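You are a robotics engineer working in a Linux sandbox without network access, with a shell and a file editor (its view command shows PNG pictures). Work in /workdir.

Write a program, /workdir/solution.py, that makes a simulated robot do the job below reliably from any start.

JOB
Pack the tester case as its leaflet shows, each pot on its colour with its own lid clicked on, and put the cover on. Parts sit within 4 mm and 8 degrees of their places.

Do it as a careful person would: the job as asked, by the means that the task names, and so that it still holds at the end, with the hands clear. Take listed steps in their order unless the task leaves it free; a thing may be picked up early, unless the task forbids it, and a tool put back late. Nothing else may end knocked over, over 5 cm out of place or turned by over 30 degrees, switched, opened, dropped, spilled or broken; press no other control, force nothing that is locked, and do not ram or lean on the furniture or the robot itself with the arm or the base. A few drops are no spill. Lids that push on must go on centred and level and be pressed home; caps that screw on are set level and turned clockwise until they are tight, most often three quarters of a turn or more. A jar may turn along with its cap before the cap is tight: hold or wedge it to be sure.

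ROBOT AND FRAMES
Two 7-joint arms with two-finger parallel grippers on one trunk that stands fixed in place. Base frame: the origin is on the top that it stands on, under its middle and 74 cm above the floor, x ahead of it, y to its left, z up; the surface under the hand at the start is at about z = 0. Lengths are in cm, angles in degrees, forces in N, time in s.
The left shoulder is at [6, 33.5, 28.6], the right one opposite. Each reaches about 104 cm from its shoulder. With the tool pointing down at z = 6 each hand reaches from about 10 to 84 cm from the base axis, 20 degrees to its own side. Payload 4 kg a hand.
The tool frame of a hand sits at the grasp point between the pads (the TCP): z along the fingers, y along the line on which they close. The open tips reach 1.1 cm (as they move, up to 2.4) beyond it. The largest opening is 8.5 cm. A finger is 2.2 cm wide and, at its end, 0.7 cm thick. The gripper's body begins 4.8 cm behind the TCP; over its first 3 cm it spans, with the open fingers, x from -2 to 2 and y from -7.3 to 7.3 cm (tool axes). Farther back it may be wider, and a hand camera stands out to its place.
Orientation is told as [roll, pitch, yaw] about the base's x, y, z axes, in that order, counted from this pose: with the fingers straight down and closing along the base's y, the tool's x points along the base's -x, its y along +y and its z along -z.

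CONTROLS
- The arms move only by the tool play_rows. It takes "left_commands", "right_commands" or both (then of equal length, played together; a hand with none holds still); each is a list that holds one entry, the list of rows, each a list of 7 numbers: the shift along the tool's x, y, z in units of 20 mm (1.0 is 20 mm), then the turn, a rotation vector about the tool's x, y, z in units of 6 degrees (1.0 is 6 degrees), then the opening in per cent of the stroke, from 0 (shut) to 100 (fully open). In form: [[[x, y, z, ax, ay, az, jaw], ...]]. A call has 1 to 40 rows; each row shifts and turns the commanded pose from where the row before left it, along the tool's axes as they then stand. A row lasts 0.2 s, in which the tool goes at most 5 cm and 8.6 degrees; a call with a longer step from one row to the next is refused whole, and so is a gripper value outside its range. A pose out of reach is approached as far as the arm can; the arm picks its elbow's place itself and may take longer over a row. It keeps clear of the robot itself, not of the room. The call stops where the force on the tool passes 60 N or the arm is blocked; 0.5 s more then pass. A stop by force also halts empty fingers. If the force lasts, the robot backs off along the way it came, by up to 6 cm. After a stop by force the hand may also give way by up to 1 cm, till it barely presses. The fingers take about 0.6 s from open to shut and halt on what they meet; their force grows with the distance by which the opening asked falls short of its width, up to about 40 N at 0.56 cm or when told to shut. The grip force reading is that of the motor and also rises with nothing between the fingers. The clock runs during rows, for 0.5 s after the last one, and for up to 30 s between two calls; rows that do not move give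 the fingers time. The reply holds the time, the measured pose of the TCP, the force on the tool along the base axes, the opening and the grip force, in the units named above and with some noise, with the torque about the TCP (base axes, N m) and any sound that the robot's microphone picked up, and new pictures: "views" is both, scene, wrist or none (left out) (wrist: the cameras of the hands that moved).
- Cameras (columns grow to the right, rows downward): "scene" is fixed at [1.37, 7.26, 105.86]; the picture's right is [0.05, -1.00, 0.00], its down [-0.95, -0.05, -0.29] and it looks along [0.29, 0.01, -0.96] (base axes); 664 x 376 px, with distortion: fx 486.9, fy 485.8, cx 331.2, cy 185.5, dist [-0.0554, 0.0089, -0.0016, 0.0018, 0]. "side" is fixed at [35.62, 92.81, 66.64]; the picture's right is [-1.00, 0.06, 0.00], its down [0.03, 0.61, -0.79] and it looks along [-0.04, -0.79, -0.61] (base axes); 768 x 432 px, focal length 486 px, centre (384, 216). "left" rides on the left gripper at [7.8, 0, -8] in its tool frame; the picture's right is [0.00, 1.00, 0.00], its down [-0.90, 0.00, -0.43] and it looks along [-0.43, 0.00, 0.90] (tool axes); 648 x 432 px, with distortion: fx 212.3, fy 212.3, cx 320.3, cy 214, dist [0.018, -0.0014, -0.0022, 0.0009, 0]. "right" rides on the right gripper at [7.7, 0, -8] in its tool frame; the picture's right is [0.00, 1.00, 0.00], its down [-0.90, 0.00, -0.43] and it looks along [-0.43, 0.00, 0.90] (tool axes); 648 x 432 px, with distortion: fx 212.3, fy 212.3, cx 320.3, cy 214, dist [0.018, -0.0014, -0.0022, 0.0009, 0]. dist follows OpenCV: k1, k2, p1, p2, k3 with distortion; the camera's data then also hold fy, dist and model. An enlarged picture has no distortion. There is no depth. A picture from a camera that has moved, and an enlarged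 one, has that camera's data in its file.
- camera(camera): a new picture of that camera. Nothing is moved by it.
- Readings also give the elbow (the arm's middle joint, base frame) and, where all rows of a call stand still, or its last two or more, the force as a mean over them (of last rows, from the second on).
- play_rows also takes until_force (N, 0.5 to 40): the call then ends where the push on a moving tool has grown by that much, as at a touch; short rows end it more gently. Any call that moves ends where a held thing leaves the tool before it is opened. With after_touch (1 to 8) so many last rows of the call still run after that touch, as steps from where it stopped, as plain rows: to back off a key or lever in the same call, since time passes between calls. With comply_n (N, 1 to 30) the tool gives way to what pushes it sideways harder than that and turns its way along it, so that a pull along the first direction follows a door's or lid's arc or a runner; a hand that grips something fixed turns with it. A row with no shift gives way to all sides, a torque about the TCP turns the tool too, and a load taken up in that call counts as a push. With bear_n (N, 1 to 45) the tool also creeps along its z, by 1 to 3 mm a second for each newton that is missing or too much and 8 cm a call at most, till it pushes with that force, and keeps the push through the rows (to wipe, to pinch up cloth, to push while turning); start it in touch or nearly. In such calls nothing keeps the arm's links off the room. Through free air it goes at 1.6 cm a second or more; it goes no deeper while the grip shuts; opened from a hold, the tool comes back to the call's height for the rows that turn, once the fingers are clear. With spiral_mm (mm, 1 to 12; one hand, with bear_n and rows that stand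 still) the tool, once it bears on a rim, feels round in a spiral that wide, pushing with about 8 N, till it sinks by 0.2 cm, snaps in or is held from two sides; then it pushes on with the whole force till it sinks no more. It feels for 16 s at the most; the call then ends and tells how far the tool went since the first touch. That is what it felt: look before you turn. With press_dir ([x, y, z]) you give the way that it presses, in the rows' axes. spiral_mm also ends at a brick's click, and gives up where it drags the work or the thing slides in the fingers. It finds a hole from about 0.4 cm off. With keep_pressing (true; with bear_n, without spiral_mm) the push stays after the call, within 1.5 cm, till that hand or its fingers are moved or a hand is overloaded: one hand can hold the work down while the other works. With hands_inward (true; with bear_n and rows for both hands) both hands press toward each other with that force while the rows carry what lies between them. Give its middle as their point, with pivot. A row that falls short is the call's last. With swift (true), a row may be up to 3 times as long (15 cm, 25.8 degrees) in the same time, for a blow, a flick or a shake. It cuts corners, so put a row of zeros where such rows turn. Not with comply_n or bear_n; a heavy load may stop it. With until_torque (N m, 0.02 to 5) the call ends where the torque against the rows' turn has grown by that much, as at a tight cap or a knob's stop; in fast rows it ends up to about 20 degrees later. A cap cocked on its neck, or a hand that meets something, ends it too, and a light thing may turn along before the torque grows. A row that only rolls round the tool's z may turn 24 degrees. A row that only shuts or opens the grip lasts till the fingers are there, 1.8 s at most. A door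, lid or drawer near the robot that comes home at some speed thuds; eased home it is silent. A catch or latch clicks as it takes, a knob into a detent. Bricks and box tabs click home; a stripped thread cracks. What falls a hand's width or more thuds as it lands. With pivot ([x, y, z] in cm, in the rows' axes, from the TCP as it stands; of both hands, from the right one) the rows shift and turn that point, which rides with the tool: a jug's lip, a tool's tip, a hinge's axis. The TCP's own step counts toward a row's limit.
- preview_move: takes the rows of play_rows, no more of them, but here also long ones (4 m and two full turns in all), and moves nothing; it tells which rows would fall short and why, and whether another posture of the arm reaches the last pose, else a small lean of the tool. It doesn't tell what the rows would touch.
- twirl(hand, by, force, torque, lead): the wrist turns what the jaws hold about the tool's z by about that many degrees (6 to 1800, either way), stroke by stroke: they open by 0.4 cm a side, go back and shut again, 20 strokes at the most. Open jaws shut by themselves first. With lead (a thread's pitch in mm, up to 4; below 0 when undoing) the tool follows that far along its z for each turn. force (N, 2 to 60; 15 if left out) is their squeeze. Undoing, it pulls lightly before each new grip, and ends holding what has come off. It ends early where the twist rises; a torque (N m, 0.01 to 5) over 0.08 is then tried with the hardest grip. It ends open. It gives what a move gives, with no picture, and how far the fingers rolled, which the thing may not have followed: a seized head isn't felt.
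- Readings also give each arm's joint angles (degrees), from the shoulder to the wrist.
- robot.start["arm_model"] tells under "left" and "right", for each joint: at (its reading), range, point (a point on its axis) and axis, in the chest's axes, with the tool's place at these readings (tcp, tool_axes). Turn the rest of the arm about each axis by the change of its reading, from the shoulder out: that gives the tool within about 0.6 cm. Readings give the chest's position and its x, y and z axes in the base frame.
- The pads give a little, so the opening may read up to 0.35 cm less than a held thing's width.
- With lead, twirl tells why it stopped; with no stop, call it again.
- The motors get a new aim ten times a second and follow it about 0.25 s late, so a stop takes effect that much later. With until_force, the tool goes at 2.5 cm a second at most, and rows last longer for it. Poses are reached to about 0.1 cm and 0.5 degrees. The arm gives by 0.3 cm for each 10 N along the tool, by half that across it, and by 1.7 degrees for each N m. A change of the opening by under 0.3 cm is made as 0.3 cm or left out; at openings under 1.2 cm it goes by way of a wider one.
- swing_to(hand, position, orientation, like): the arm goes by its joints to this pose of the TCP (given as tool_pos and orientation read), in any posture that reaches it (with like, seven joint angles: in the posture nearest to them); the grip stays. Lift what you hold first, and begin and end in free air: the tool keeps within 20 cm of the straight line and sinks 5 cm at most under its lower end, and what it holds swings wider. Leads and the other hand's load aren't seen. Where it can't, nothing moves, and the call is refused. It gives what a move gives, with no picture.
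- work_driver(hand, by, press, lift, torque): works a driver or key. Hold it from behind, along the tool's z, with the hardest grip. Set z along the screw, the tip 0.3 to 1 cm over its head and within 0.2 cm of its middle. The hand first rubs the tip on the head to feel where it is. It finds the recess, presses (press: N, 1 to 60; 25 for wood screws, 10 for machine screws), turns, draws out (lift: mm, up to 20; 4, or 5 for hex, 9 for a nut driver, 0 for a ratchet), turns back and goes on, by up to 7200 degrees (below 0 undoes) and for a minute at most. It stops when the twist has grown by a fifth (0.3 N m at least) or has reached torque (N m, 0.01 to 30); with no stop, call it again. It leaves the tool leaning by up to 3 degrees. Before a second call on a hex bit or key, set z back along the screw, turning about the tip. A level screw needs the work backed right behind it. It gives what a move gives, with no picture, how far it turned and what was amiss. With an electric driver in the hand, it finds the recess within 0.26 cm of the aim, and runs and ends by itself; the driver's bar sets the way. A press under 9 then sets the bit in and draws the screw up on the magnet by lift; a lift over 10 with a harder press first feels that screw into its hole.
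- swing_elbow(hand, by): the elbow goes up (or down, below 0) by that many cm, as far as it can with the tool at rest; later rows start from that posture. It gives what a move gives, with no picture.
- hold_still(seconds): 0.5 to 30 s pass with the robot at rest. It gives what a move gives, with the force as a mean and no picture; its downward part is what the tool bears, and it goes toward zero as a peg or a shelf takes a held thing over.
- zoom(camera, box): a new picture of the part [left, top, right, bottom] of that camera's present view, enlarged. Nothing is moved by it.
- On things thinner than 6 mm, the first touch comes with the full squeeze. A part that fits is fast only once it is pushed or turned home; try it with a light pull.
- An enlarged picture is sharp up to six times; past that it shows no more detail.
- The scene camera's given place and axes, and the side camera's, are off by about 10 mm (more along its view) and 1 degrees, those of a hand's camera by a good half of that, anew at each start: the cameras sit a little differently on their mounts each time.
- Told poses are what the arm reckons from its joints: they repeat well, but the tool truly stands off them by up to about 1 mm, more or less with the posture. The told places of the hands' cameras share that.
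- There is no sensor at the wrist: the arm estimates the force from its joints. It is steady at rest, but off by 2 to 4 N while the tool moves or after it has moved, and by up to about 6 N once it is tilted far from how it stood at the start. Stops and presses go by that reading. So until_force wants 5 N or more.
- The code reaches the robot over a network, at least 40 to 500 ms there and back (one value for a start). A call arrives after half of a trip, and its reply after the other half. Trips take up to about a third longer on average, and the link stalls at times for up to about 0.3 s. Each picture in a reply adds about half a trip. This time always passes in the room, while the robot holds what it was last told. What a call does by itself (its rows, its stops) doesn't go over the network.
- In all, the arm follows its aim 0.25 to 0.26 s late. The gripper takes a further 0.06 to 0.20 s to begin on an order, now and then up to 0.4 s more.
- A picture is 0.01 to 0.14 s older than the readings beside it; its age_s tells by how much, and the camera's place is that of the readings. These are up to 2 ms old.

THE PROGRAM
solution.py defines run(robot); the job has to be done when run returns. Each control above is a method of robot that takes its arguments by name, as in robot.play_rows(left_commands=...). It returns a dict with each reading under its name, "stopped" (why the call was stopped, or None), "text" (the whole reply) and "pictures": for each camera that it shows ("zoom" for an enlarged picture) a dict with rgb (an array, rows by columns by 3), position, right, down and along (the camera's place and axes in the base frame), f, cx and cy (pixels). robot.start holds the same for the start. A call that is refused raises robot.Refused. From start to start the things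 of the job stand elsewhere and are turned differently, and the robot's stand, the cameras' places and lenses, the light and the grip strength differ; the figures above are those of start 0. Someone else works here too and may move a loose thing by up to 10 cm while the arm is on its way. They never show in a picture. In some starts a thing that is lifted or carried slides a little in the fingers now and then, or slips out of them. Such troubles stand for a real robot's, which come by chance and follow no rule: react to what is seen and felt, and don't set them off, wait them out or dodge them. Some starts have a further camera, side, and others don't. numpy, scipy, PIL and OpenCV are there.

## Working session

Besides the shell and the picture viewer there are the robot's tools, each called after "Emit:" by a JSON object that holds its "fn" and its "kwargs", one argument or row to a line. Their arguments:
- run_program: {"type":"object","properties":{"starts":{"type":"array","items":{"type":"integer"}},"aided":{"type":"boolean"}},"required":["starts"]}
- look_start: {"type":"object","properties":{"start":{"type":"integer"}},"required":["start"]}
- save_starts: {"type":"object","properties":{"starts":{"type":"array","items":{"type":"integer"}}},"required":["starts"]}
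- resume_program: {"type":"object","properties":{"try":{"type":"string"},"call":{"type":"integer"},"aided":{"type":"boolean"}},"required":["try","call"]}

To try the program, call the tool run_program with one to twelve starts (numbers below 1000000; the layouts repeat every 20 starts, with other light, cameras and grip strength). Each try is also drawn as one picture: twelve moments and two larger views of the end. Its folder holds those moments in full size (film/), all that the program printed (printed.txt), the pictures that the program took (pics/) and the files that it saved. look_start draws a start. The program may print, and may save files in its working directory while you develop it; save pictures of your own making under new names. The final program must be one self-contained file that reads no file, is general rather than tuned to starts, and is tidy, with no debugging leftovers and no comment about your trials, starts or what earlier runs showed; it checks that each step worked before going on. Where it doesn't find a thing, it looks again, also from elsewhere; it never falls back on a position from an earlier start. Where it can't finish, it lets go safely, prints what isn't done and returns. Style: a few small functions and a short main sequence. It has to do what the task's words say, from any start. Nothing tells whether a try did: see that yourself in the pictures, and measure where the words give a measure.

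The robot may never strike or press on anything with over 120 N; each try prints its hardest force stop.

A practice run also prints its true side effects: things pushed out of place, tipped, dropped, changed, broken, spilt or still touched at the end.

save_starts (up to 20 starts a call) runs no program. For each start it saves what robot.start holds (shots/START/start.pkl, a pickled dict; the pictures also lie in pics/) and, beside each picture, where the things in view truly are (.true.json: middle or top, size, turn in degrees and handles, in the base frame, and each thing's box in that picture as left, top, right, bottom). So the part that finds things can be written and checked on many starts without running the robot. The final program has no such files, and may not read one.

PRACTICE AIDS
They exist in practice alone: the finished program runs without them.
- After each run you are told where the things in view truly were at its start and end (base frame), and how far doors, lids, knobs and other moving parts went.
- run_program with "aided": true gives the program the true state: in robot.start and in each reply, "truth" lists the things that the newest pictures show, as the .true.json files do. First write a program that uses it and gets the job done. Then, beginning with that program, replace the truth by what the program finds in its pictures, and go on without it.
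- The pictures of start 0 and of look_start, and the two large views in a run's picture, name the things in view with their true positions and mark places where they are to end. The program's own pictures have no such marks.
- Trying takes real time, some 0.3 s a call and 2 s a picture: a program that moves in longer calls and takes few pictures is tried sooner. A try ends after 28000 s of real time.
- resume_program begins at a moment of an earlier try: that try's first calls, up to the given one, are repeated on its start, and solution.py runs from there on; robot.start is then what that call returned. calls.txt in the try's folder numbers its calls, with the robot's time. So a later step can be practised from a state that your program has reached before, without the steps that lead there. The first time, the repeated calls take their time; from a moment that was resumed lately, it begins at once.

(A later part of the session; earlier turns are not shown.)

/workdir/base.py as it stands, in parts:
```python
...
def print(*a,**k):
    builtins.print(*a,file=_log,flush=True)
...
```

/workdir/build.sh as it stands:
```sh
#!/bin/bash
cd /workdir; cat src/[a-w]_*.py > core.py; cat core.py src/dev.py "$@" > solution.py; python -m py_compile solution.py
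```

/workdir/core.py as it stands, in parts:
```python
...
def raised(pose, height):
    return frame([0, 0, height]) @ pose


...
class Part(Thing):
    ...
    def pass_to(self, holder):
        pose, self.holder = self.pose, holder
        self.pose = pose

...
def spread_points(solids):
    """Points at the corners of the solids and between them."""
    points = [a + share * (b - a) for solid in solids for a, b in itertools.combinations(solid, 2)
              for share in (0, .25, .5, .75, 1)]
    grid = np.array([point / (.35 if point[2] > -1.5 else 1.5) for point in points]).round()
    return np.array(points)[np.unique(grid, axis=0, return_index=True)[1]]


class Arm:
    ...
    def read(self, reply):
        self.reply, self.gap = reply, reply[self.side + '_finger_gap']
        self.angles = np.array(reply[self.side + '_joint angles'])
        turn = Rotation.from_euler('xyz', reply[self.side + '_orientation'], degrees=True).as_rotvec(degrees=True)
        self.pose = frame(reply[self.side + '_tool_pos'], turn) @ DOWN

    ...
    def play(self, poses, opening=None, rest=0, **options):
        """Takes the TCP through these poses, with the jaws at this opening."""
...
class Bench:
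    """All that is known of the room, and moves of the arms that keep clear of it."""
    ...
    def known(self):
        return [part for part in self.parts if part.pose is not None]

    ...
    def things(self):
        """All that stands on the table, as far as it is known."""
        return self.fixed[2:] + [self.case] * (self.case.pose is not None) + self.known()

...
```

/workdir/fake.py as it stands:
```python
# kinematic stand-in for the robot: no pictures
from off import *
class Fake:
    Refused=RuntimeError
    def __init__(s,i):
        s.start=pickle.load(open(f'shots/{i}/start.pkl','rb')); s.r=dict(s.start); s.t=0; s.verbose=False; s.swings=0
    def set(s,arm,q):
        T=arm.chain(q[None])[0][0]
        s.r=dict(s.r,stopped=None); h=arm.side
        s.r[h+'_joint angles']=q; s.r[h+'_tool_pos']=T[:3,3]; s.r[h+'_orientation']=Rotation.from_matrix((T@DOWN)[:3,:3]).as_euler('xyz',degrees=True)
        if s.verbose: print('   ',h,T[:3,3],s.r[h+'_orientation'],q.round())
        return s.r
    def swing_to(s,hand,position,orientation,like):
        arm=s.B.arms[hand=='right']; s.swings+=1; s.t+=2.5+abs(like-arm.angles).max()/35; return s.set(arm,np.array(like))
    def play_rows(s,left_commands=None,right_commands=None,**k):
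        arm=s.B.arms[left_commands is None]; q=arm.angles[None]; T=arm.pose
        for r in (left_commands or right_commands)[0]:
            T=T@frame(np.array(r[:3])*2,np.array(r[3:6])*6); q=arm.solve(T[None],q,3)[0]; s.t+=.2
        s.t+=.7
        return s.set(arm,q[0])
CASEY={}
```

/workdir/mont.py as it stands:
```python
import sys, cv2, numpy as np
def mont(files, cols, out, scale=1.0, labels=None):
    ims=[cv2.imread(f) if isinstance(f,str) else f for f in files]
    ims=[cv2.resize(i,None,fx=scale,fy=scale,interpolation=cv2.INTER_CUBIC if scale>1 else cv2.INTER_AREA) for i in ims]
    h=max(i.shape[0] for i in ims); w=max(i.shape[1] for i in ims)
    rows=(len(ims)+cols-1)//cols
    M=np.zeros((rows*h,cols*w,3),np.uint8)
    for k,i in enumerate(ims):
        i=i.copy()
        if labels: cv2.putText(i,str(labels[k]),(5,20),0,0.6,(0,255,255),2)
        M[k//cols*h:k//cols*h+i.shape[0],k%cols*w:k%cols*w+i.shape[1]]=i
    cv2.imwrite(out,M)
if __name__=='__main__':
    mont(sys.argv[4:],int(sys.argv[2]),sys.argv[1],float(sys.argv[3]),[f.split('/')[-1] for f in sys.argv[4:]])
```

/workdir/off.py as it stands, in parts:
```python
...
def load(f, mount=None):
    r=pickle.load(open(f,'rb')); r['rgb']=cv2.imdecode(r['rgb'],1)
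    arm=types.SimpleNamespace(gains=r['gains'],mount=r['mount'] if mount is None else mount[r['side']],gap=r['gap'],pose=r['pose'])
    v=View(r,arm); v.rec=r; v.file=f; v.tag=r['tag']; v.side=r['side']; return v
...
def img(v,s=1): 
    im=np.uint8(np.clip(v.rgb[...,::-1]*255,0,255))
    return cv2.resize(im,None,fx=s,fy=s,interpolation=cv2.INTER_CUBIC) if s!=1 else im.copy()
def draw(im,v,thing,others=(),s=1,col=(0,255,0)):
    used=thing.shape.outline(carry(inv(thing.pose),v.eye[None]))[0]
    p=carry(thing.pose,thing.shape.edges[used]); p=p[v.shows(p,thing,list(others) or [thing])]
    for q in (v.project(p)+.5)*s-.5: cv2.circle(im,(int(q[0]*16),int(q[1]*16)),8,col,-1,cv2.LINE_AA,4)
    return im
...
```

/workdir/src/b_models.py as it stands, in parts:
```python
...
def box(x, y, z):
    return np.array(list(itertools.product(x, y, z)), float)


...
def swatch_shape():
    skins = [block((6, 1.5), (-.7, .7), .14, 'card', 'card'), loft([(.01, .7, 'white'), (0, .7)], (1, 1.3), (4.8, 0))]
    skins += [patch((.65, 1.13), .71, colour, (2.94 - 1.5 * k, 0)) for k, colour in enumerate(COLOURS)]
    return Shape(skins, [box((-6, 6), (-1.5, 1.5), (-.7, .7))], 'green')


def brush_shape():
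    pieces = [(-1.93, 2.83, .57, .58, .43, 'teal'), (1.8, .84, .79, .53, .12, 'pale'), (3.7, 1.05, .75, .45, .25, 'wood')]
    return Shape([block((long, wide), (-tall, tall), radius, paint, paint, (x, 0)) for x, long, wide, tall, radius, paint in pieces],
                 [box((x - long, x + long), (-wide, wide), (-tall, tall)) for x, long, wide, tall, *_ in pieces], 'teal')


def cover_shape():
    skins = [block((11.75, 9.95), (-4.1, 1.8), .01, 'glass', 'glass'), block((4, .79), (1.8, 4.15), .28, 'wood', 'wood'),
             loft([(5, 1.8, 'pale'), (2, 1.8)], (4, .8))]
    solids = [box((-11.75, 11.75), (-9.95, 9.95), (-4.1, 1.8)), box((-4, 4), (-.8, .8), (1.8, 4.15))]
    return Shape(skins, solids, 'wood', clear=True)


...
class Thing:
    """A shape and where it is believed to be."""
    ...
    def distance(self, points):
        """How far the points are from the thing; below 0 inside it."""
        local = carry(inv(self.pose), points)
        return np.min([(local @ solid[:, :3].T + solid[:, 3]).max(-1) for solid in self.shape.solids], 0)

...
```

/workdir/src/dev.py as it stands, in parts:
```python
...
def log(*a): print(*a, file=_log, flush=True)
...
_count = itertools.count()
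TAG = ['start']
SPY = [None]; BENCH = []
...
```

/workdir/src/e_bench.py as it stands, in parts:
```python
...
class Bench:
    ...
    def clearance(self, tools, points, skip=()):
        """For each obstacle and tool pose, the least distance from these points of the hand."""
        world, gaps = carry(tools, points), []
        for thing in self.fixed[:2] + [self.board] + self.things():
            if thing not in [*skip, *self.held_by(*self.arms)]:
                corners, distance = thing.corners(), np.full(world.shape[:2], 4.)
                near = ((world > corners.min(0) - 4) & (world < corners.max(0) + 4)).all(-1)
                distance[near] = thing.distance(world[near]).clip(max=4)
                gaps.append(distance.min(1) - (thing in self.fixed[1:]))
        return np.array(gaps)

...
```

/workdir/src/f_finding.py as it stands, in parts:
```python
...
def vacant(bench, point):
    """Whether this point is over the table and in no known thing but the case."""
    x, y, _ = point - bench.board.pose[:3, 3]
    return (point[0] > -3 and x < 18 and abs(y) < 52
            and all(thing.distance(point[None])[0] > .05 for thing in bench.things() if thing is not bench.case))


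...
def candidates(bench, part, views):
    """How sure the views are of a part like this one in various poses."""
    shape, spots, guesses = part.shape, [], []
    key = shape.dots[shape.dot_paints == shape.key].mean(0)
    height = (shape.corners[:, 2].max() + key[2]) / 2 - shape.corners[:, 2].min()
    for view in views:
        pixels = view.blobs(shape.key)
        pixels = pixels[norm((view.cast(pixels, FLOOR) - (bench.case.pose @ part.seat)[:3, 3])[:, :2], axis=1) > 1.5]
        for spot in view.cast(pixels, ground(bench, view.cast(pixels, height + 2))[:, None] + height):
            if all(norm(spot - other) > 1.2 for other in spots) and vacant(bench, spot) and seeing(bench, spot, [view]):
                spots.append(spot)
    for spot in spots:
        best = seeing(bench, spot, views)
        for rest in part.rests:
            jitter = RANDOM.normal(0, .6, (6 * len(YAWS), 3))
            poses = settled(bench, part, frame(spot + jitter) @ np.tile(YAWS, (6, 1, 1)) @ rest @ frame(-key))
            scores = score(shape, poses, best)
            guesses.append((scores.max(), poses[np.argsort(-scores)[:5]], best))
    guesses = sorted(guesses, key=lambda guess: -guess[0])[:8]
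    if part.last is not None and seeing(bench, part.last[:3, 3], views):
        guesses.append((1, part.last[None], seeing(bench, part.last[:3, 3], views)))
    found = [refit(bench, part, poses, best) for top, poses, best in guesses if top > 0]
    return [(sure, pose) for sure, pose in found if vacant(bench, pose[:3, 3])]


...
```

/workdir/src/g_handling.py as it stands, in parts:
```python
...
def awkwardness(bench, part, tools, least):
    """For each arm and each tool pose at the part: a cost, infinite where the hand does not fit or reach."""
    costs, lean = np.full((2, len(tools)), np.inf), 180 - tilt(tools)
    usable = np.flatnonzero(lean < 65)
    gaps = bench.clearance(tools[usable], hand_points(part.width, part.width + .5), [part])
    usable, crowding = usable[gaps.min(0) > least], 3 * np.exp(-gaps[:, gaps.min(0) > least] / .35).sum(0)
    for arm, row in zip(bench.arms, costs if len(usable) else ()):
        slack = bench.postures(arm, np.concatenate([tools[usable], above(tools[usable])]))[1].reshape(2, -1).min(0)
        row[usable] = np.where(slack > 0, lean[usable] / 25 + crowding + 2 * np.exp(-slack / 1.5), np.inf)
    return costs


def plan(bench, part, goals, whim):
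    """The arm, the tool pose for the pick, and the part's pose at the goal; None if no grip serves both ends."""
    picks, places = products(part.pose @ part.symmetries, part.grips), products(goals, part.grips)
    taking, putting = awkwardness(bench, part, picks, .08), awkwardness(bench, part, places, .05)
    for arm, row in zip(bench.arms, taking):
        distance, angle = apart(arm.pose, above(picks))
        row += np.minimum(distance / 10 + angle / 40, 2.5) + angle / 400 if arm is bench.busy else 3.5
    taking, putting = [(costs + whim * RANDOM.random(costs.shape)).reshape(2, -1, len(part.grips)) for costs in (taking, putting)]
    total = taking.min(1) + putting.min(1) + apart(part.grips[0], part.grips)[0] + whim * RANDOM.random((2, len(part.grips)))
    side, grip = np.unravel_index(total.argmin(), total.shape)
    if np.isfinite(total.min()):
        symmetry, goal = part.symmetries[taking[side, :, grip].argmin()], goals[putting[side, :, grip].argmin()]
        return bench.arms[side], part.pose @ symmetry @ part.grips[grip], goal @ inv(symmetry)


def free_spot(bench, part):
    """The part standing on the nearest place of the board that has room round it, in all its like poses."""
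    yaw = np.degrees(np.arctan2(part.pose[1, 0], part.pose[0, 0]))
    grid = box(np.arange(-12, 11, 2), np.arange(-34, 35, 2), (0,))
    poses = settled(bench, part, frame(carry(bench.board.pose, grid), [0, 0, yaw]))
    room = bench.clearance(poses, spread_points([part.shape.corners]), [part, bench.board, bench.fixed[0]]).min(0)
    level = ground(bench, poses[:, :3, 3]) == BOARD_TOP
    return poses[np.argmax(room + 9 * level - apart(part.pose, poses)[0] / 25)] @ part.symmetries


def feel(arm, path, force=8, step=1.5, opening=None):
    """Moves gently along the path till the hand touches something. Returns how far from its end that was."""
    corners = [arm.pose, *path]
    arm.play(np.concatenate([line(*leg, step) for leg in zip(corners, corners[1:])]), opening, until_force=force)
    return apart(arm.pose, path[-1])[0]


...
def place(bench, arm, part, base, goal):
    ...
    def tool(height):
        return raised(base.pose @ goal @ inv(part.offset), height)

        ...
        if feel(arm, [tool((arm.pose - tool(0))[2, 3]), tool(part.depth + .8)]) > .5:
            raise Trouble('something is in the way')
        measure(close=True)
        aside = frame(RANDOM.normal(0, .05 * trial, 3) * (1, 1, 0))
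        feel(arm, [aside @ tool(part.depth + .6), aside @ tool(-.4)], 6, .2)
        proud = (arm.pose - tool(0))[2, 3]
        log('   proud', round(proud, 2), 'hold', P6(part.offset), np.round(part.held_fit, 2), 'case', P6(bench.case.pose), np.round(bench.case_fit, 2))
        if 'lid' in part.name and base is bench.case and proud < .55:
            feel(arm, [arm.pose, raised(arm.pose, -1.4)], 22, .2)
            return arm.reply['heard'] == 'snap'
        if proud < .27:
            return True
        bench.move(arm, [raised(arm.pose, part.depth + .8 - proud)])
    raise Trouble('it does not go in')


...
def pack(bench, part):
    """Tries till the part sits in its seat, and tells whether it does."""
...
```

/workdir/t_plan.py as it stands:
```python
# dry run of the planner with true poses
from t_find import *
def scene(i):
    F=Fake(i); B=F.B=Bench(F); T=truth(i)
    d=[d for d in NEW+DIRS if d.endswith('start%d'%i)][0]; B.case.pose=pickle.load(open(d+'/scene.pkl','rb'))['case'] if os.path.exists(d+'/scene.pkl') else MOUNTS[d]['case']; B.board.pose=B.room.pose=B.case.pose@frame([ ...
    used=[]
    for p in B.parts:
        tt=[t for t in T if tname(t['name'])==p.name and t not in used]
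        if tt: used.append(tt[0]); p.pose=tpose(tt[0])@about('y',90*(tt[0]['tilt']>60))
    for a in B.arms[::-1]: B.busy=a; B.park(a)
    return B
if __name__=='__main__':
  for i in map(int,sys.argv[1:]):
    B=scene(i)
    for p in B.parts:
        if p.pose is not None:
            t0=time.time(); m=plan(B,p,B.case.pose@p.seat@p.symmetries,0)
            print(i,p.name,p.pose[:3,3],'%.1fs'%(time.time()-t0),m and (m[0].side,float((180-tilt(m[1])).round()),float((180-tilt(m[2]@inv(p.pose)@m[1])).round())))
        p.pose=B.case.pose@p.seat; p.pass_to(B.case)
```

Emit:
{"fn": "run_program", "kwargs": {
  "starts": [0,3]
}}

```text
start 0: the program ran to its end; ended at 462 s after 178 calls; force stops 0; side effects: tc lid red is still touched; picture: runs/011_start0/film.png
truly, at the start (base frame, cm): red tester middle [32.7, -11.7, 2.9], turned -72.0 degrees; orange tester middle [10.4, 15.1, 2.0], turned -40.0 degrees; yellow tester middle [13.6, -23.1, 2.0], turned -15.0 degrees; green tester middle [9.1, 2.3, 2.0], turned 30.0 degrees; blue tester middle [35.6, -1.6, 2.9], turned 72.0 degrees; purple tester middle [14.5, -13.7, 2.0], turned -28.0 degrees; mini roller middle [51.5, 10.0, 3.4], turned 137.0 degrees; mini brush middle [45.7, 26.8, 1.5], turned -88.0 degrees; mini roller middle [45.0, 1.9, 3.4], turned -4.0 degrees; mini brush middle [50.7, 26.8, 1.5], turned -93.0 degrees; swatch book middle [45.0, 46.1, 1.6], turned -36.0 degrees; case cover middle [27.5, 45.0, 5.0], turned 92.0 degrees; red lid middle [33.3, -22.0, 1.5], turned -25.0 degrees; orange lid middle [42.5, -25.4, 1.5], turned -161.0 degrees; yellow lid middle [43.1, -4.3, 1.5], turned -92.0 degrees; green lid middle [44.5, -10.6, 1.5], turned 51.0 degrees
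truly, at the end (base frame, cm): red tester middle [38.6, 23.6, 3.9], turned 109.0 degrees; orange tester middle [38.6, 18.1, 3.9], turned -65.0 degrees; yellow tester middle [38.5, 12.8, 3.9], turned -149.0 degrees; green tester middle [33.2, 23.6, 3.9], turned -121.0 degrees; blue tester middle [33.1, 18.1, 3.9], turned 175.0 degrees; purple tester middle [33.2, 12.8, 3.9], turned -136.0 degrees; mini roller middle [51.5, 10.0, 3.4], turned 137.0 degrees; mini brush middle [45.7, 26.8, 1.5], turned -88.0 degrees; mini roller middle [45.0, 1.9, 3.4], turned -4.0 degrees; mini brush middle [50.7, 26.8, 1.5], turned -93.0 degrees; swatch book middle [45.0, 46.1, 1.6], turned -36.0 degrees; case cover middle [27.5, 45.0, 5.0], turned 92.0 degrees; red lid middle [38.6, 23.6, 5.8], turned -152.0 degrees; orange lid middle [42.5, -25.4, 1.5], turned -161.0 degrees; yellow lid middle [43.1, -4.3, 1.5], turned -92.0 degrees; green lid middle [44.5, -10.6, 1.5], turned 51.0 degrees
n pack
    put_in(bench, part, min(attempt, 2))
    ~~~~~~^^^^^^^^^^^^^^^^^^^^^^^^^^^^^^
  File "solution.py", line 1123, in put_in
    place(bench, arm, part, bench.case, inv(bench.case.pose) @ goal)
    ~~~~~^^^^^^^^^^^^^^^^^^^^^^^^^^^^^^^^^^^^^^^^^^^^^^^^^^^^^^^^^^^
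  File "solution.py", line 1074, in place
    return arm.reply['heard'] == 'snap'
           ~~~~~~~~~^^^^^^^^^
KeyError: 'heard'

start 3: the program ran to its end; ended at 453 s after 233 calls; force stops 0; side effects: none; picture: runs/011_start3/film.png
truly, at the start (base frame, cm): red tester middle [29.6, -15.5, 2.9], turned -62.0 degrees; orange tester middle [22.4, -15.9, 2.9], turned -17.0 degrees; yellow tester middle [29.5, -31.6, 2.9], turned -84.0 degrees; green tester middle [22.3, -25.8, 2.9], turned 154.0 degrees; blue tester middle [32.7, -5.0, 2.9], turned -2.0 degrees; purple tester middle [19.0, -8.2, 2.4], turned 97.0 degrees; mini roller middle [48.0, 31.1, 3.4], turned -92.0 degrees; mini brush middle [46.2, 19.0, 1.5], turned -100.0 degrees; mini roller middle [48.9, -3.0, 3.4], turned 118.0 degrees; mini brush middle [50.7, 21.8, 1.5], turned -93.0 degrees; swatch book middle [48.2, 40.3, 1.6], turned -93.0 degrees; case cover middle [27.7, 41.0, 5.0], turned 50.0 degrees; red lid middle [42.5, -29.8, 1.5], turned -109.0 degrees; orange lid middle [36.3, -32.8, 1.3], turned 106.0 degrees; yellow lid middle [48.7, -8.7, 1.5], turned -90.0 degrees; green lid middle [40.0, -19.8, 1.5], turned 94.0 degrees
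truly, at the end (base frame, cm): red tester middle [38.4, 18.5, 3.9], turned 132.0 degrees; orange tester middle [38.6, 13.1, 3.9], turned 57.0 degrees; yellow tester middle [38.5, 7.6, 3.9], turned 62.0 degrees; green tester middle [33.1, 18.6, 3.9], turned 113.0 degrees; blue tester middle [33.2, 13.1, 3.9], turned -127.0 degrees; purple tester middle [19.0, -8.2, 2.4], turned 97.0 degrees; mini roller middle [48.0, 31.1, 3.4], turned -92.0 degrees; mini brush middle [46.2, 19.0, 1.5], turned -100.0 degrees; mini roller middle [48.9, -3.0, 3.4], turned 118.0 degrees; mini brush middle [50.7, 21.8, 1.5], turned -93.0 degrees; swatch book middle [48.2, 40.3, 1.6], turned -93.0 degrees; case cover middle [27.7, 41.0, 5.0], turned 50.0 degrees; red lid middle [42.5, -29.8, 1.5], turned -109.0 degrees; orange lid middle [36.3, -32.8, 1.3], turned 106.0 degrees; yellow lid middle [48.7, -8.7, 1.5], turned -90.0 degrees; green lid middle [40.0, -19.8, 1.5], turned 94.0 degrees
purple pot: the fingers did not close on it
purple pot: the fingers did not close on it
purple pot: the fingers did not close on it
purple pot: the fingers did not close on it
purple pot: the fingers did not close on it
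purple pot: the fingers did not close on it
purple pot: the fingers did not close on it
purple pot: the fingers did not close on it
Not done: purple pot, red lid, orange lid, yellow lid, green lid, blue lid, purple lid, roller, roller, swatch book, brush, brush, cover
```

```bash
cd /workdir && grep -v "^  \[" runs/011_start0/log.txt | grep -v "^  view" | cut -c1-200 | head -70; tail -42 runs/011_start0/log.txt | head -26| cut -c1-200; tail -5 runs/011_start0/calls.txt | cut -c1-300
```

```text
   found red pot 1.35 [ 32.69 -11.77   2.9 ] tilt 0.0 
   found orange pot 1.3 [10.3  15.16  2.  ] tilt 0.0 
   found yellow pot 1.42 [ 13.64 -23.09   2.  ] tilt 0.0 
   found green pot 1.32 [8.93 2.31 2.02] tilt 0.0 
   found blue pot 1.32 [35.44 -1.6   2.94] tilt 0.0 
   found purple pot 1.39 [ 14.47 -13.71   2.  ] tilt 0.0 
   found red lid 1.71 [ 33.45 -22.03   1.5 ] tilt 0.0 
   found orange lid 1.86 [ 42.63 -25.32   1.54] tilt 4.0 
   found yellow lid 1.63 [42.97 -4.25  1.55] tilt 0.0 
   found green lid 1.75 [ 44.5  -10.5    1.49] tilt 0.0 
   found blue lid 1.83 [49.52 16.56  1.52] tilt 0.0 
   found purple lid 1.82 [ 48.89 -21.53   1.52] tilt 0.0 
   found roller 1.34 [51.37  9.94  3.48] tilt 0.0 
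   found roller 1.3 [44.86  1.91  3.46] tilt 0.0 
   found swatch book 1.8 [44.97 46.12  1.59] tilt 0.0 
   found brush 1.42 [45.59 26.71  1.52] tilt 2.0 
   found brush 1.35 [50.61 26.86  1.54] tilt 10.0 
   found cover 1.15 [27.33 45.22  4.61] tilt 1.0 
   look 19.9s missing []
PART red pot 0 [ 32.69 -11.77   2.9    0.     0.   -52.89]
   found red pot 1.44 [ 32.65 -11.73   2.91] tilt 0.0 moved 0.06
   look 0.4s missing []
   proud 0.05 hold [  0.12   0.03   2.07 142.64 109.64   0.47] [ 0.93 65.9   0.7 ] case [31.59 15.37  0.04  0.    0.   -0.34] [  0.91 100.44   0.97]
   check red pot 1.56 [  6.72   8.15   3.97   0.72   0.93 120.23] [6.8 8.2 3.9] [ 0.91 88.89  0.97]
PART orange pot 0 [ 10.3   15.16   2.     0.     0.   -83.31]
   found orange pot 1.41 [10.46 15.14  2.03] tilt 0.0 moved 0.16
   look 0.4s missing []
   proud 0.1 hold [ -0.23   0.07   2.3  135.15 103.72  17.07] [ 0.94 63.09  0.58] case [31.8  15.23 -0.02  0.    0.    0.37] [ 0.92 58.89  0.94]
   check orange pot 1.53 [ 6.84  2.8   3.92  0.81 -0.09 15.27] [6.8 2.8 3.9] [ 0.94 58.4   0.96]
PART yellow pot 0 [ 13.64 -23.09   2.     0.     0.   -82.73]
   found yellow pot 1.51 [ 13.63 -23.12   2.05] tilt 0.0 moved 0.06
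   look 0.6s missing []
   proud 0.05 hold [   0.65    0.09    2.38  -93.44 -122.11   25.1 ] [ 0.84 58.22  0.64] case [31.64 15.37  0.06  0.    0.    0.33] [ 0.79 46.01  0.85]
   check yellow pot 1.57 [  6.79  -2.66   4.05  -0.26   0.46 165.1 ] [ 6.8 -2.6  3.9] [ 0.84 48.39  1.  ]
PART green pot 0 [  8.93   2.31   2.02   0.     0.   -39.63]
   found green pot 1.52 [9.11 2.46 2.01] tilt 0.0 moved 0.24
   look 0.3s missing []
   proud 0.09 hold [  -0.61   -0.04    2.29 -139.93   80.62  -36.43] [ 0.97 51.76  0.76] case [31.7  15.24  0.05  0.    0.    0.36] [ 0.85 15.86  1.  ]
   check green pot 1.72 [ 1.44  8.26  3.98  0.38 -0.32 90.14] [1.4 8.2 3.9] [ 0.82 13.35  1.  ]
PART blue pot 0 [35.44 -1.6   2.94  0.    0.   35.1 ]
   found blue pot 1.32 [35.58 -1.66  2.9 ] tilt 0.0 moved 0.16
   look 0.3s missing []
   proud 0.03 hold [  -0.03    0.06    2.18 -179.98   -0.65   -0.47] [ 0.89 62.01  0.63] case [31.83 15.32 -0.    0.    0.    0.47] [ 0.81 31.18  1.  ]
   check blue pot 1.49 [  1.32   2.83   4.02   1.37   0.19 134.87] [1.4 2.8 3.9] [ 0.84 43.67  1.  ]
PART purple pot 0 [ 14.45 -13.77   2.08   0.     0.   -66.24]
   found purple pot 1.47 [ 14.39 -13.72   2.01] tilt 0.0 moved 0.11
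   look 0.5s missing []
   proud 0.04 hold [   0.12    0.12    2.09 -155.66  -89.55    0.04] [ 0.93 65.16  0.65] case [31.68 15.34  0.04  0.    0.   -0.33] [ 0.85 37.85  1.  ]
   check purple pot 1.56 [  1.35  -2.58   4.02   0.67   0.48 164.92] [ 1.4 -2.6  3.9] [ 0.81 34.27  1.  ]
PART red lid 0 [ 33.22 -22.     1.54   0.     0.    37.94]
   found red lid 1.85 [ 33.4  -21.91   1.55] tilt 0.0 moved 0.20
   look 0.2s missing []
   proud 0.43 hold [  0.05   0.1    2.17  68.51 165.18   0.36] [ 0.91 87.27  1.  ] case [31.74 15.15 -0.13  0.    0.    0.22] [ 0.76 12.27  1.  ]
Traceback (most recent call last):
  File "solution.py", line 1224, in run
    try: _run(robot)
         ~~~~^^^^^^^
  File "solution.py", line 1167, in run
    all(pack(bench, part) for part in bench.parts)
    ~~~^^^^^^^^^^^^^^^^^^^^^^^^^^^^^^^^^^^^^^^^^^^
  File "solution.py", line 1167, in <genexpr>
    all(pack(bench, part) for part in bench.parts)
        ~~~~^^^^^^^^^^^^^
  File "solution.py", line 1155, in pack
    put_in(bench, part, min(attempt, 2))
    ~~~~~~^^^^^^^^^^^^^^^^^^^^^^^^^^^^^^
  File "solution.py", line 1123, in put_in
    place(bench, arm, part, bench.case, inv(bench.case.pose) @ goal)
    ~~~~~^^^^^^^^^^^^^^^^^^^^^^^^^^^^^^^^^^^^^^^^^^^^^^^^^^^^^^^^^^^
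  File "solution.py", line 1074, in place
PART red lid 0 [ 33.22 -22.     1.54   0.     0.    37.94]
  [162] 417.6 swing l n=0  [39.3, 65.37, 29.99] [0.1, 0.0, 179.6] F [-1.4, 0.4, -1.3] gap 4.03  
  [163] 419.1 play_ l n=2  [39.31, 65.37, 29.96] [0.1, 0.0, 179.6] F [-1.3, 0.4, -1.8] gap 4.03  
  [164] 427.8 swing r n=0  [33.22, -22.01, 13.4] [0.0, -0.2, -7.3] F [1.0, -0.5, -2.5] gap 4.03  
  [165] 429.2 play_ r n=2  [33.17, -22.01, 12.76] [-0.1, 0.3, -6.9] F [1.6, -0.8, -1.3] gap 6.85  
  view 51 red lid f=591
   found red lid 1.85 [ 33.4  -21.91   1.55] tilt 0.0 moved 0.20
   look 0.2s missing []
  [167] 432.6 play_ r n=2  [33.4, -21.89, 12.8] [0.0, -0.2, -7.9] F [0.8, -1.0, -1.2] gap 5.25  
  [168] 437.3 play_ r n=8 {'until_force': 8} [33.39, -21.89, 3.78] [0.0, -0.2, -7.9] F [2.0, -2.2, 0.1] gap 5.25  
  [169] 439.0 play_ r n=1  [33.43, -21.84, 3.83] [-0.2, 0.2, -7.9] F [2.5, -3.0, 2.2] gap 3.78  
  [170] 440.6 play_ r n=3  [33.39, -21.9, 10.65] [-0.1, 0.2, -7.9] F [2.5, -2.1, -1.9] gap 3.78  
  [171] 449.5 swing r n=0  [38.51, 23.46, 10.67] [-0.4, 0.1, -135.0] F [-0.3, -3.3, -2.0] gap 3.78  
  [172] 450.9 play_ r n=2  [38.53, 23.45, 10.7] [0.0, 0.6, -135.5] F [-0.8, -2.6, -1.8] gap 3.78  
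  view 52 red lid f=212
  [174] 453.6 play_ r n=2 {'until_force': 8} [38.43, 23.42, 9.38] [-0.4, 0.8, -134.6] F [1.1, -0.9, -1.6] gap 3.78  
  view 53 red lid f=212
  view 54 red lid f=537
  [177] 458.8 play_ r n=12 {'until_force': 6} [38.43, 23.4, 8.18] [-0.1, 1.3, -135.1] F [1.7, -1.4, -0.9] gap 3.78 stopped in row 12 (right hand): the force on the tool changed by as much as was asked
   proud 0.43 hold [  0.05   0.1    2.17  68.51 165.18   0.36] [ 0.91 87.27  1.  ] case [31.74 15.15 -0.13  0.    0.    0.22] [ 0.76 12.27  1.  ]
  [178] 461.6 play_ r n=9 {'until_force': 22} [38.53, 23.57, 8.11] [-0.2, 1.7, -135.1] F [-0.9, -5.6, 15.2] gap 3.78  
Traceback (most recent call last):
  File "solution.py", line 1224, in run
    try: _run(robot)
         ~~~~^^^^^^^
  File "solution.py", line 1167, in run
174 453.6 s play_rows
175 454.2 s camera
176 455.0 s zoom
177 458.8 s play_rows
178 461.6 s play_rows
```

```bash
cd /workdir && grep -n "purple pot" runs/011_start3/log.txt | head -8 | cut -c1-200; awk '/PART purple pot 0/{f=1} f&&n<22{print; n++}' runs/011_start3/log.txt | cut -c1-200
```

```text
59:   found purple pot 1.27 [ 48.4  -16.66   2.93] tilt 0.0 
184:PART purple pot 0 [ 48.4  -16.66   2.93   0.     0.   177.49]
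189:  view 46 purple pot f=574
190:   found purple pot 0.87 [ 48.55 -17.02   2.9 ] tilt 0.0 moved 0.39
198:PART purple pot 1 None
201:  view 47 purple pot f=212
202:  view 48 purple pot f=420
203:   found purple pot 0.93 [ 48.82 -16.61   2.91] tilt 0.0 moved 0.50
PART purple pot 0 [ 48.4  -16.66   2.93   0.     0.   177.49]
  [138] 271.6 swing l n=0  [39.13, 60.39, 29.98] [0.0, -0.1, 180.0] F [0.2, 0.2, -1.7] gap 4.1  
  [139] 272.6 play_ l n=2  [39.15, 60.38, 29.99] [0.0, 0.0, 180.0] F [0.3, 0.3, -1.7] gap 4.1  
  [140] 278.7 swing r n=0  [48.37, -16.69, 14.06] [0.1, -0.1, 87.6] F [0.1, -2.2, 1.2] gap 8.53  
  [141] 279.7 play_ r n=2  [48.47, -16.64, 14.07] [0.1, -0.2, 87.6] F [0.0, -2.4, 0.8] gap 6.59  
  view 46 purple pot f=574
   found purple pot 0.87 [ 48.55 -17.02   2.9 ] tilt 0.0 moved 0.39
   look 0.5s missing []
  [143] 281.9 play_ r n=2  [48.51, -17.0, 14.08] [-0.1, 0.3, 82.6] F [1.2, -1.7, -0.3] gap 5.0  
  [144] 286.1 play_ r n=7 {'until_force': 8} [48.57, -17.07, 5.05] [0.0, 0.2, 83.2] F [0.2, -1.8, 0.9] gap 5.0  
  [145] 287.4 play_ r n=1  [48.58, -17.07, 5.06] [-0.1, 0.2, 83.1] F [0.2, -1.9, 0.9] gap 0.0  
TROUBLE the fingers did not close on it
  [146] 288.4 play_ r n=1  [48.58, -17.07, 5.06] [-0.1, 0.2, 83.1] F [0.2, -1.8, 0.9] gap 0.61  
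  [147] 289.8 play_ r n=4  [48.57, -17.09, 14.07] [-0.1, 0.2, 83.2] F [1.1, -1.6, -0.9] gap 0.61  
PART purple pot 1 None
  [148] 295.3 swing r n=0  [46.49, -17.1, 19.46] [-0.1, 0.1, 180.0] F [-0.2, -2.0, -0.5] gap 0.61  
  [149] 296.8 play_ r n=2  [46.44, -17.1, 19.37] [0.1, -0.3, 180.0] F [-0.9, -0.6, -0.5] gap 8.5  
  view 47 purple pot f=212
  view 48 purple pot f=420
   found purple pot 0.93 [ 48.82 -16.61   2.91] tilt 0.0 moved 0.50
   look 1.2s missing []
  [152] 301.7 swing r n=0  [48.83, -16.61, 14.06] [0.1, 0.0, 134.1] F [0.2, -2.6, 1.0] gap 8.5  
```

```bash
cd /workdir && grep "found" runs/011_start3/log.txt | head -19; cat > t_replay.py <<'E'
from fake import *
import time,sys
from mont import mont
def restore(v,i):
    F=Fake(i%20); B=F.B=Bench(F); b=v.rec['belief']; B.case.pose=b['case']; B.board.pose=B.room.pose=b['board']
    for a in B.arms:
        if a.side==v.side: a.pose=v.rec['pose']; a.gap=v.rec['gap']; B.busy=a
    for p,(pose,h,last) in zip(B.parts,b['parts']):
        p.pose=pose; p.last=last
        if h: p.pass_to(B.case if h=='case' else B.arms[h=='right'])
    return B
def V(d,n): return load('runs/%s/view%03d.pkl'%(d,n))
def part(B,n): return [p for p in B.parts if p.name==n][0]
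def show(v,B,s=1,extra=()):
    im=img(v,s)
    for t in [B.case]+B.known(): draw(im,v,t,B.things(),s)
    for t in extra: draw(im,v,t,[t],s,(255,0,255))
    return im
def survey_views(d):
    vs=[]; 
    for f in sorted(glob.glob('runs/%s/view*.pkl'%d)):
        r=pickle.load(open(f,'rb'))
        if r['tag']!='start': nxt=f; break
        vs.append(f)
    vs=[load(f) for f in vs]
    out=[]
    for a,b in zip(vs,vs[1:]):
        if a.f<220<b.f and norm(a.told-b.told)<3 and norm(a.rec['pose']-b.rec['pose'])<.1: out+=[a,b]
    return out,load(nxt)
E
python - <<'E'
from t_replay import *
S,n=survey_views('011_start3'); B=restore(n,3); print(len(S))
mont([show(v,B,.85) for v in S[1::2]],2,'tmp/a.png')
E
```

```text
   found red pot 1.45 [ 29.47 -15.55   2.93] tilt 0.0 
   found orange pot 1.31 [ 22.29 -15.95   2.97] tilt 0.0 
   found yellow pot 1.45 [ 29.37 -31.63   2.99] tilt 0.0 
   found green pot 0.99 [ 21.54 -26.4    3.39] tilt 31.0 
   found blue pot 1.23 [32.53 -4.93  2.92] tilt 0.0 
   found purple pot 1.27 [ 48.4  -16.66   2.93] tilt 0.0 
   found red lid 1.83 [ 42.37 -29.74   1.6 ] tilt 3.0 
   found orange lid 1.76 [ 36.15 -32.64   1.25] tilt 15.0 
   found yellow lid 1.73 [48.57 -8.64  1.44] tilt 0.0 
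   found green lid 1.75 [ 39.83 -19.73   1.5 ] tilt 0.0 
   found blue lid 1.69 [41.05 -8.65  1.43] tilt 0.0 
   found purple lid 1.82 [ 48.54 -16.63   1.5 ] tilt 0.0 
   found roller 1.28 [48.77 -2.92  3.38] tilt 0.0 
   found roller 0.99 [47.88 31.17  3.4 ] tilt 0.0 
   found swatch book 1.78 [48.05 40.36  1.6 ] tilt 2.0 
   found brush 1.48 [46.05 19.04  1.44] tilt 3.0 
   found brush 1.46 [50.57 21.78  1.49] tilt 3.0 
   found cover 1.01 [27.38 41.29  4.57] tilt 3.0 
   found red pot 1.45 [ 29.56 -15.39   2.93] tilt 0.0 moved 0.18
10
```

View /workdir/tmp/a.png

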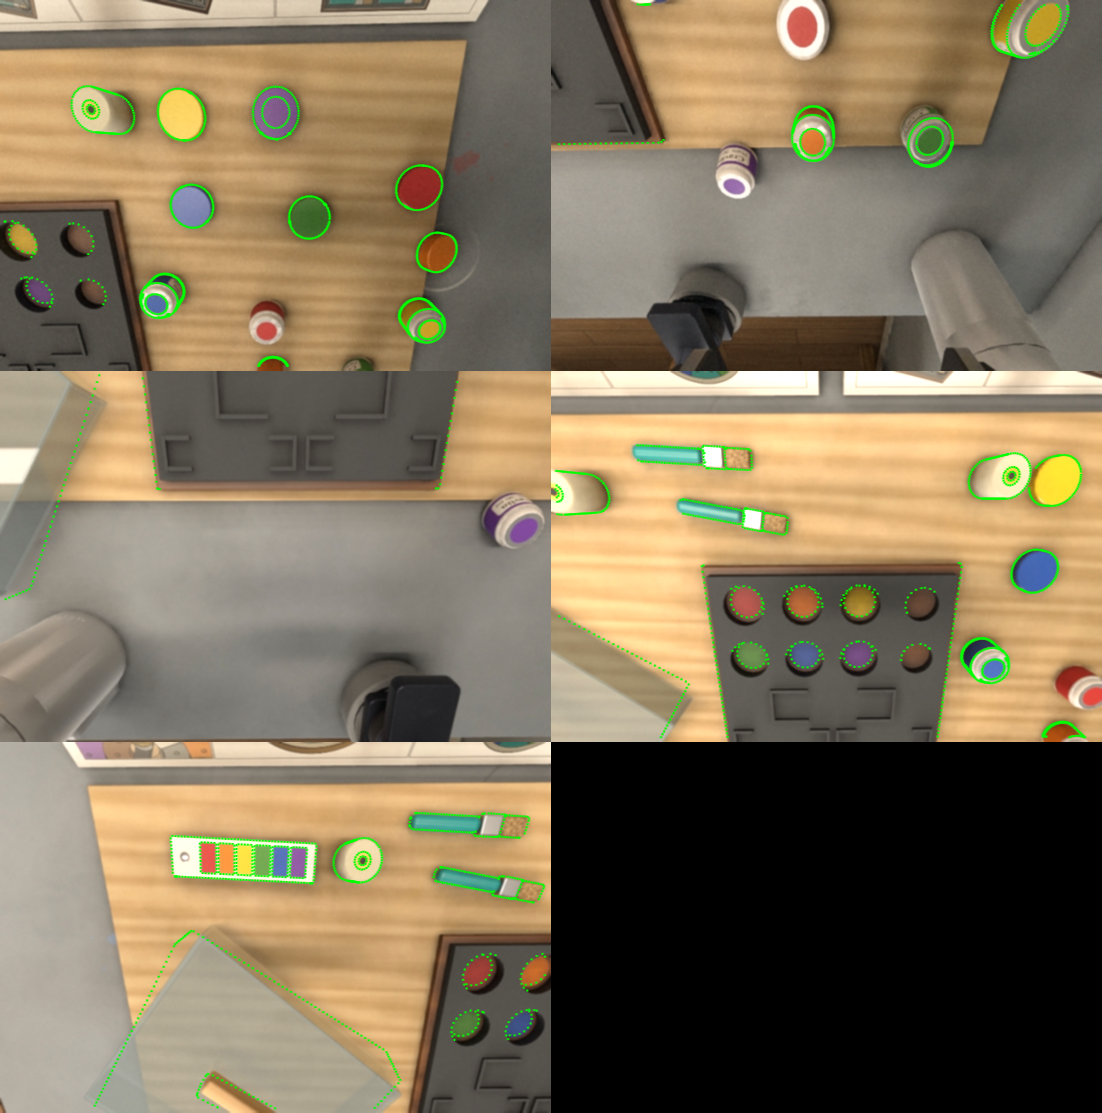

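```bash
cd /workdir && python - <<'E'
s=open('src/b_models.py').read()
s=s.replace("[box((-6, 6), (-1.5, 1.5), (-.7, .7))]","[box(np.linspace(-6, 6, 7), (-1.5, 1.5), (-.7, .7))]")
s=s.replace("solids = [box((-11.75, 11.75), (-9.95, 9.95), (-4.1, 1.8)),","solids = [box(np.linspace(-11.75, 11.75, 9), np.linspace(-9.95, 9.95, 7), (-4.1, 1.8)),")
s=s.replace("[box((x - long, x + long), (-wide, wide)","[box((x - long, x, x + long), (-wide, wide)")
open('src/b_models.py','w').write(s)
s=open('src/f_finding.py').read()
s=s.replace('''    return [(sure, pose) for sure, pose in found if vacant(bench, pose[:3, 3])]
''','''    middles = np.array([(0, 0, 99)] + [other.pose[:3, 3] for other in bench.known()])
    return [(sure, pose) for sure, pose in found
            if vacant(bench, pose[:3, 3]) and Thing('', shape, pose).distance(middles).min() > 0]
''')
open('src/f_finding.py','w').write(s)
s=open('src/g_handling.py').read()
s=s.replace('''    usable, crowding = usable[gaps.min(0) > least], 3 * np.exp(-gaps[:, gaps.min(0) > least] / .35).sum(0)
''','''    usable, gaps = usable[gaps.min(0) > least], gaps[:, gaps.min(0) > least]
    crowding = 3 * (np.exp(-gaps[:2] / .08).sum(0) + np.exp(-gaps[2:] / .35).sum(0))
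''')
s=s.replace('''        row[usable] = np.where(slack > 0, lean[usable] / 25 + crowding + 2 * np.exp(-slack / 1.5), np.inf)''','''        stretch = norm(tools[usable, :3, 3] - arm.places[1], axis=1) / 30
        row[usable] = np.where(slack > 0, lean[usable] / 25 + crowding + stretch + 2 * np.exp(-slack / 1.5), np.inf)''')
s=s.replace('''    for arm, row in zip(bench.arms, taking):
''','''    putting += norm(((places @ bench.arms[0].camera_in_hand) - bench.case.pose)[:, :2, 3], axis=1) / 12
    for arm, row in zip(bench.arms, taking):
''')
s=s.replace("if arm is bench.busy else 3.5","if arm is bench.busy else 3.8")
s=s.replace("spread_points([part.shape.corners])","part.shape.corners")
s=s.replace('''            feel(arm, [arm.pose, raised(arm.pose, -1.4)], 22, .2)
            return arm.reply['heard'] == 'snap'
''','''            arm.play([arm.pose], rest=3, bear_n=24, press_dir=(-arm.pose[2, :3]).tolist())
            log('   pressed', round((arm.pose - tool(0))[2, 3], 2), arm.reply['text'][-200:].replace('\\n', ' | '))
            return arm.reply.get('heard') == 'snap'
''')
s=s.replace("all(pack(bench, part) for part in bench.parts)","all(pack(bench, part) for part in bench.parts if not any(word in part.name for word in SKIP))")
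open('src/g_handling.py','w').write(s)
s=open('src/e_bench.py').read()
s=s.replace("for thing in self.fixed[:2] + [self.board] + self.things():","for thing in [self.fixed[0], self.board, self.room] + self.things():")
open('src/e_bench.py','w').write(s)
s=open('src/dev.py').read()
s=s.replace("TAG = ['start']","TAG = ['start']; SKIP = ['orange', 'yellow', 'green', 'blue']")
open('src/dev.py','w').write(s)
E
./build.sh; python t_plan.py 10 12 | grep -i "none\|cover\|brush\|roller"
```

```text
10 roller [48.2  3.3  3.4] 0.8s ('right', 0.0, 0.0)
10 roller [35.5 23.6  3.4] 0.7s ('left', 0.0, 0.0)
10 brush [43.6 20.9  1.5] 0.3s ('left', 0.0, 0.0)
10 brush [50.8 11.5  1.5] 0.2s ('left', 0.0, 0.0)
10 cover [29.1 38.7  5. ] 0.1s ('left', 12.0, 12.0)
12 roller [49.7  3.   3.4] 0.7s ('left', 0.0, 0.0)
12 roller [47.9 35.8  3.4] 0.8s ('left', 0.0, 0.0)
12 brush [38.5 30.   1.5] 0.2s None
12 brush [48.2 19.9  1.5] 0.2s ('right', 0.0, 0.0)
12 cover [28.9 45.5  5. ] 0.1s ('left', 0.0, 0.0)
```

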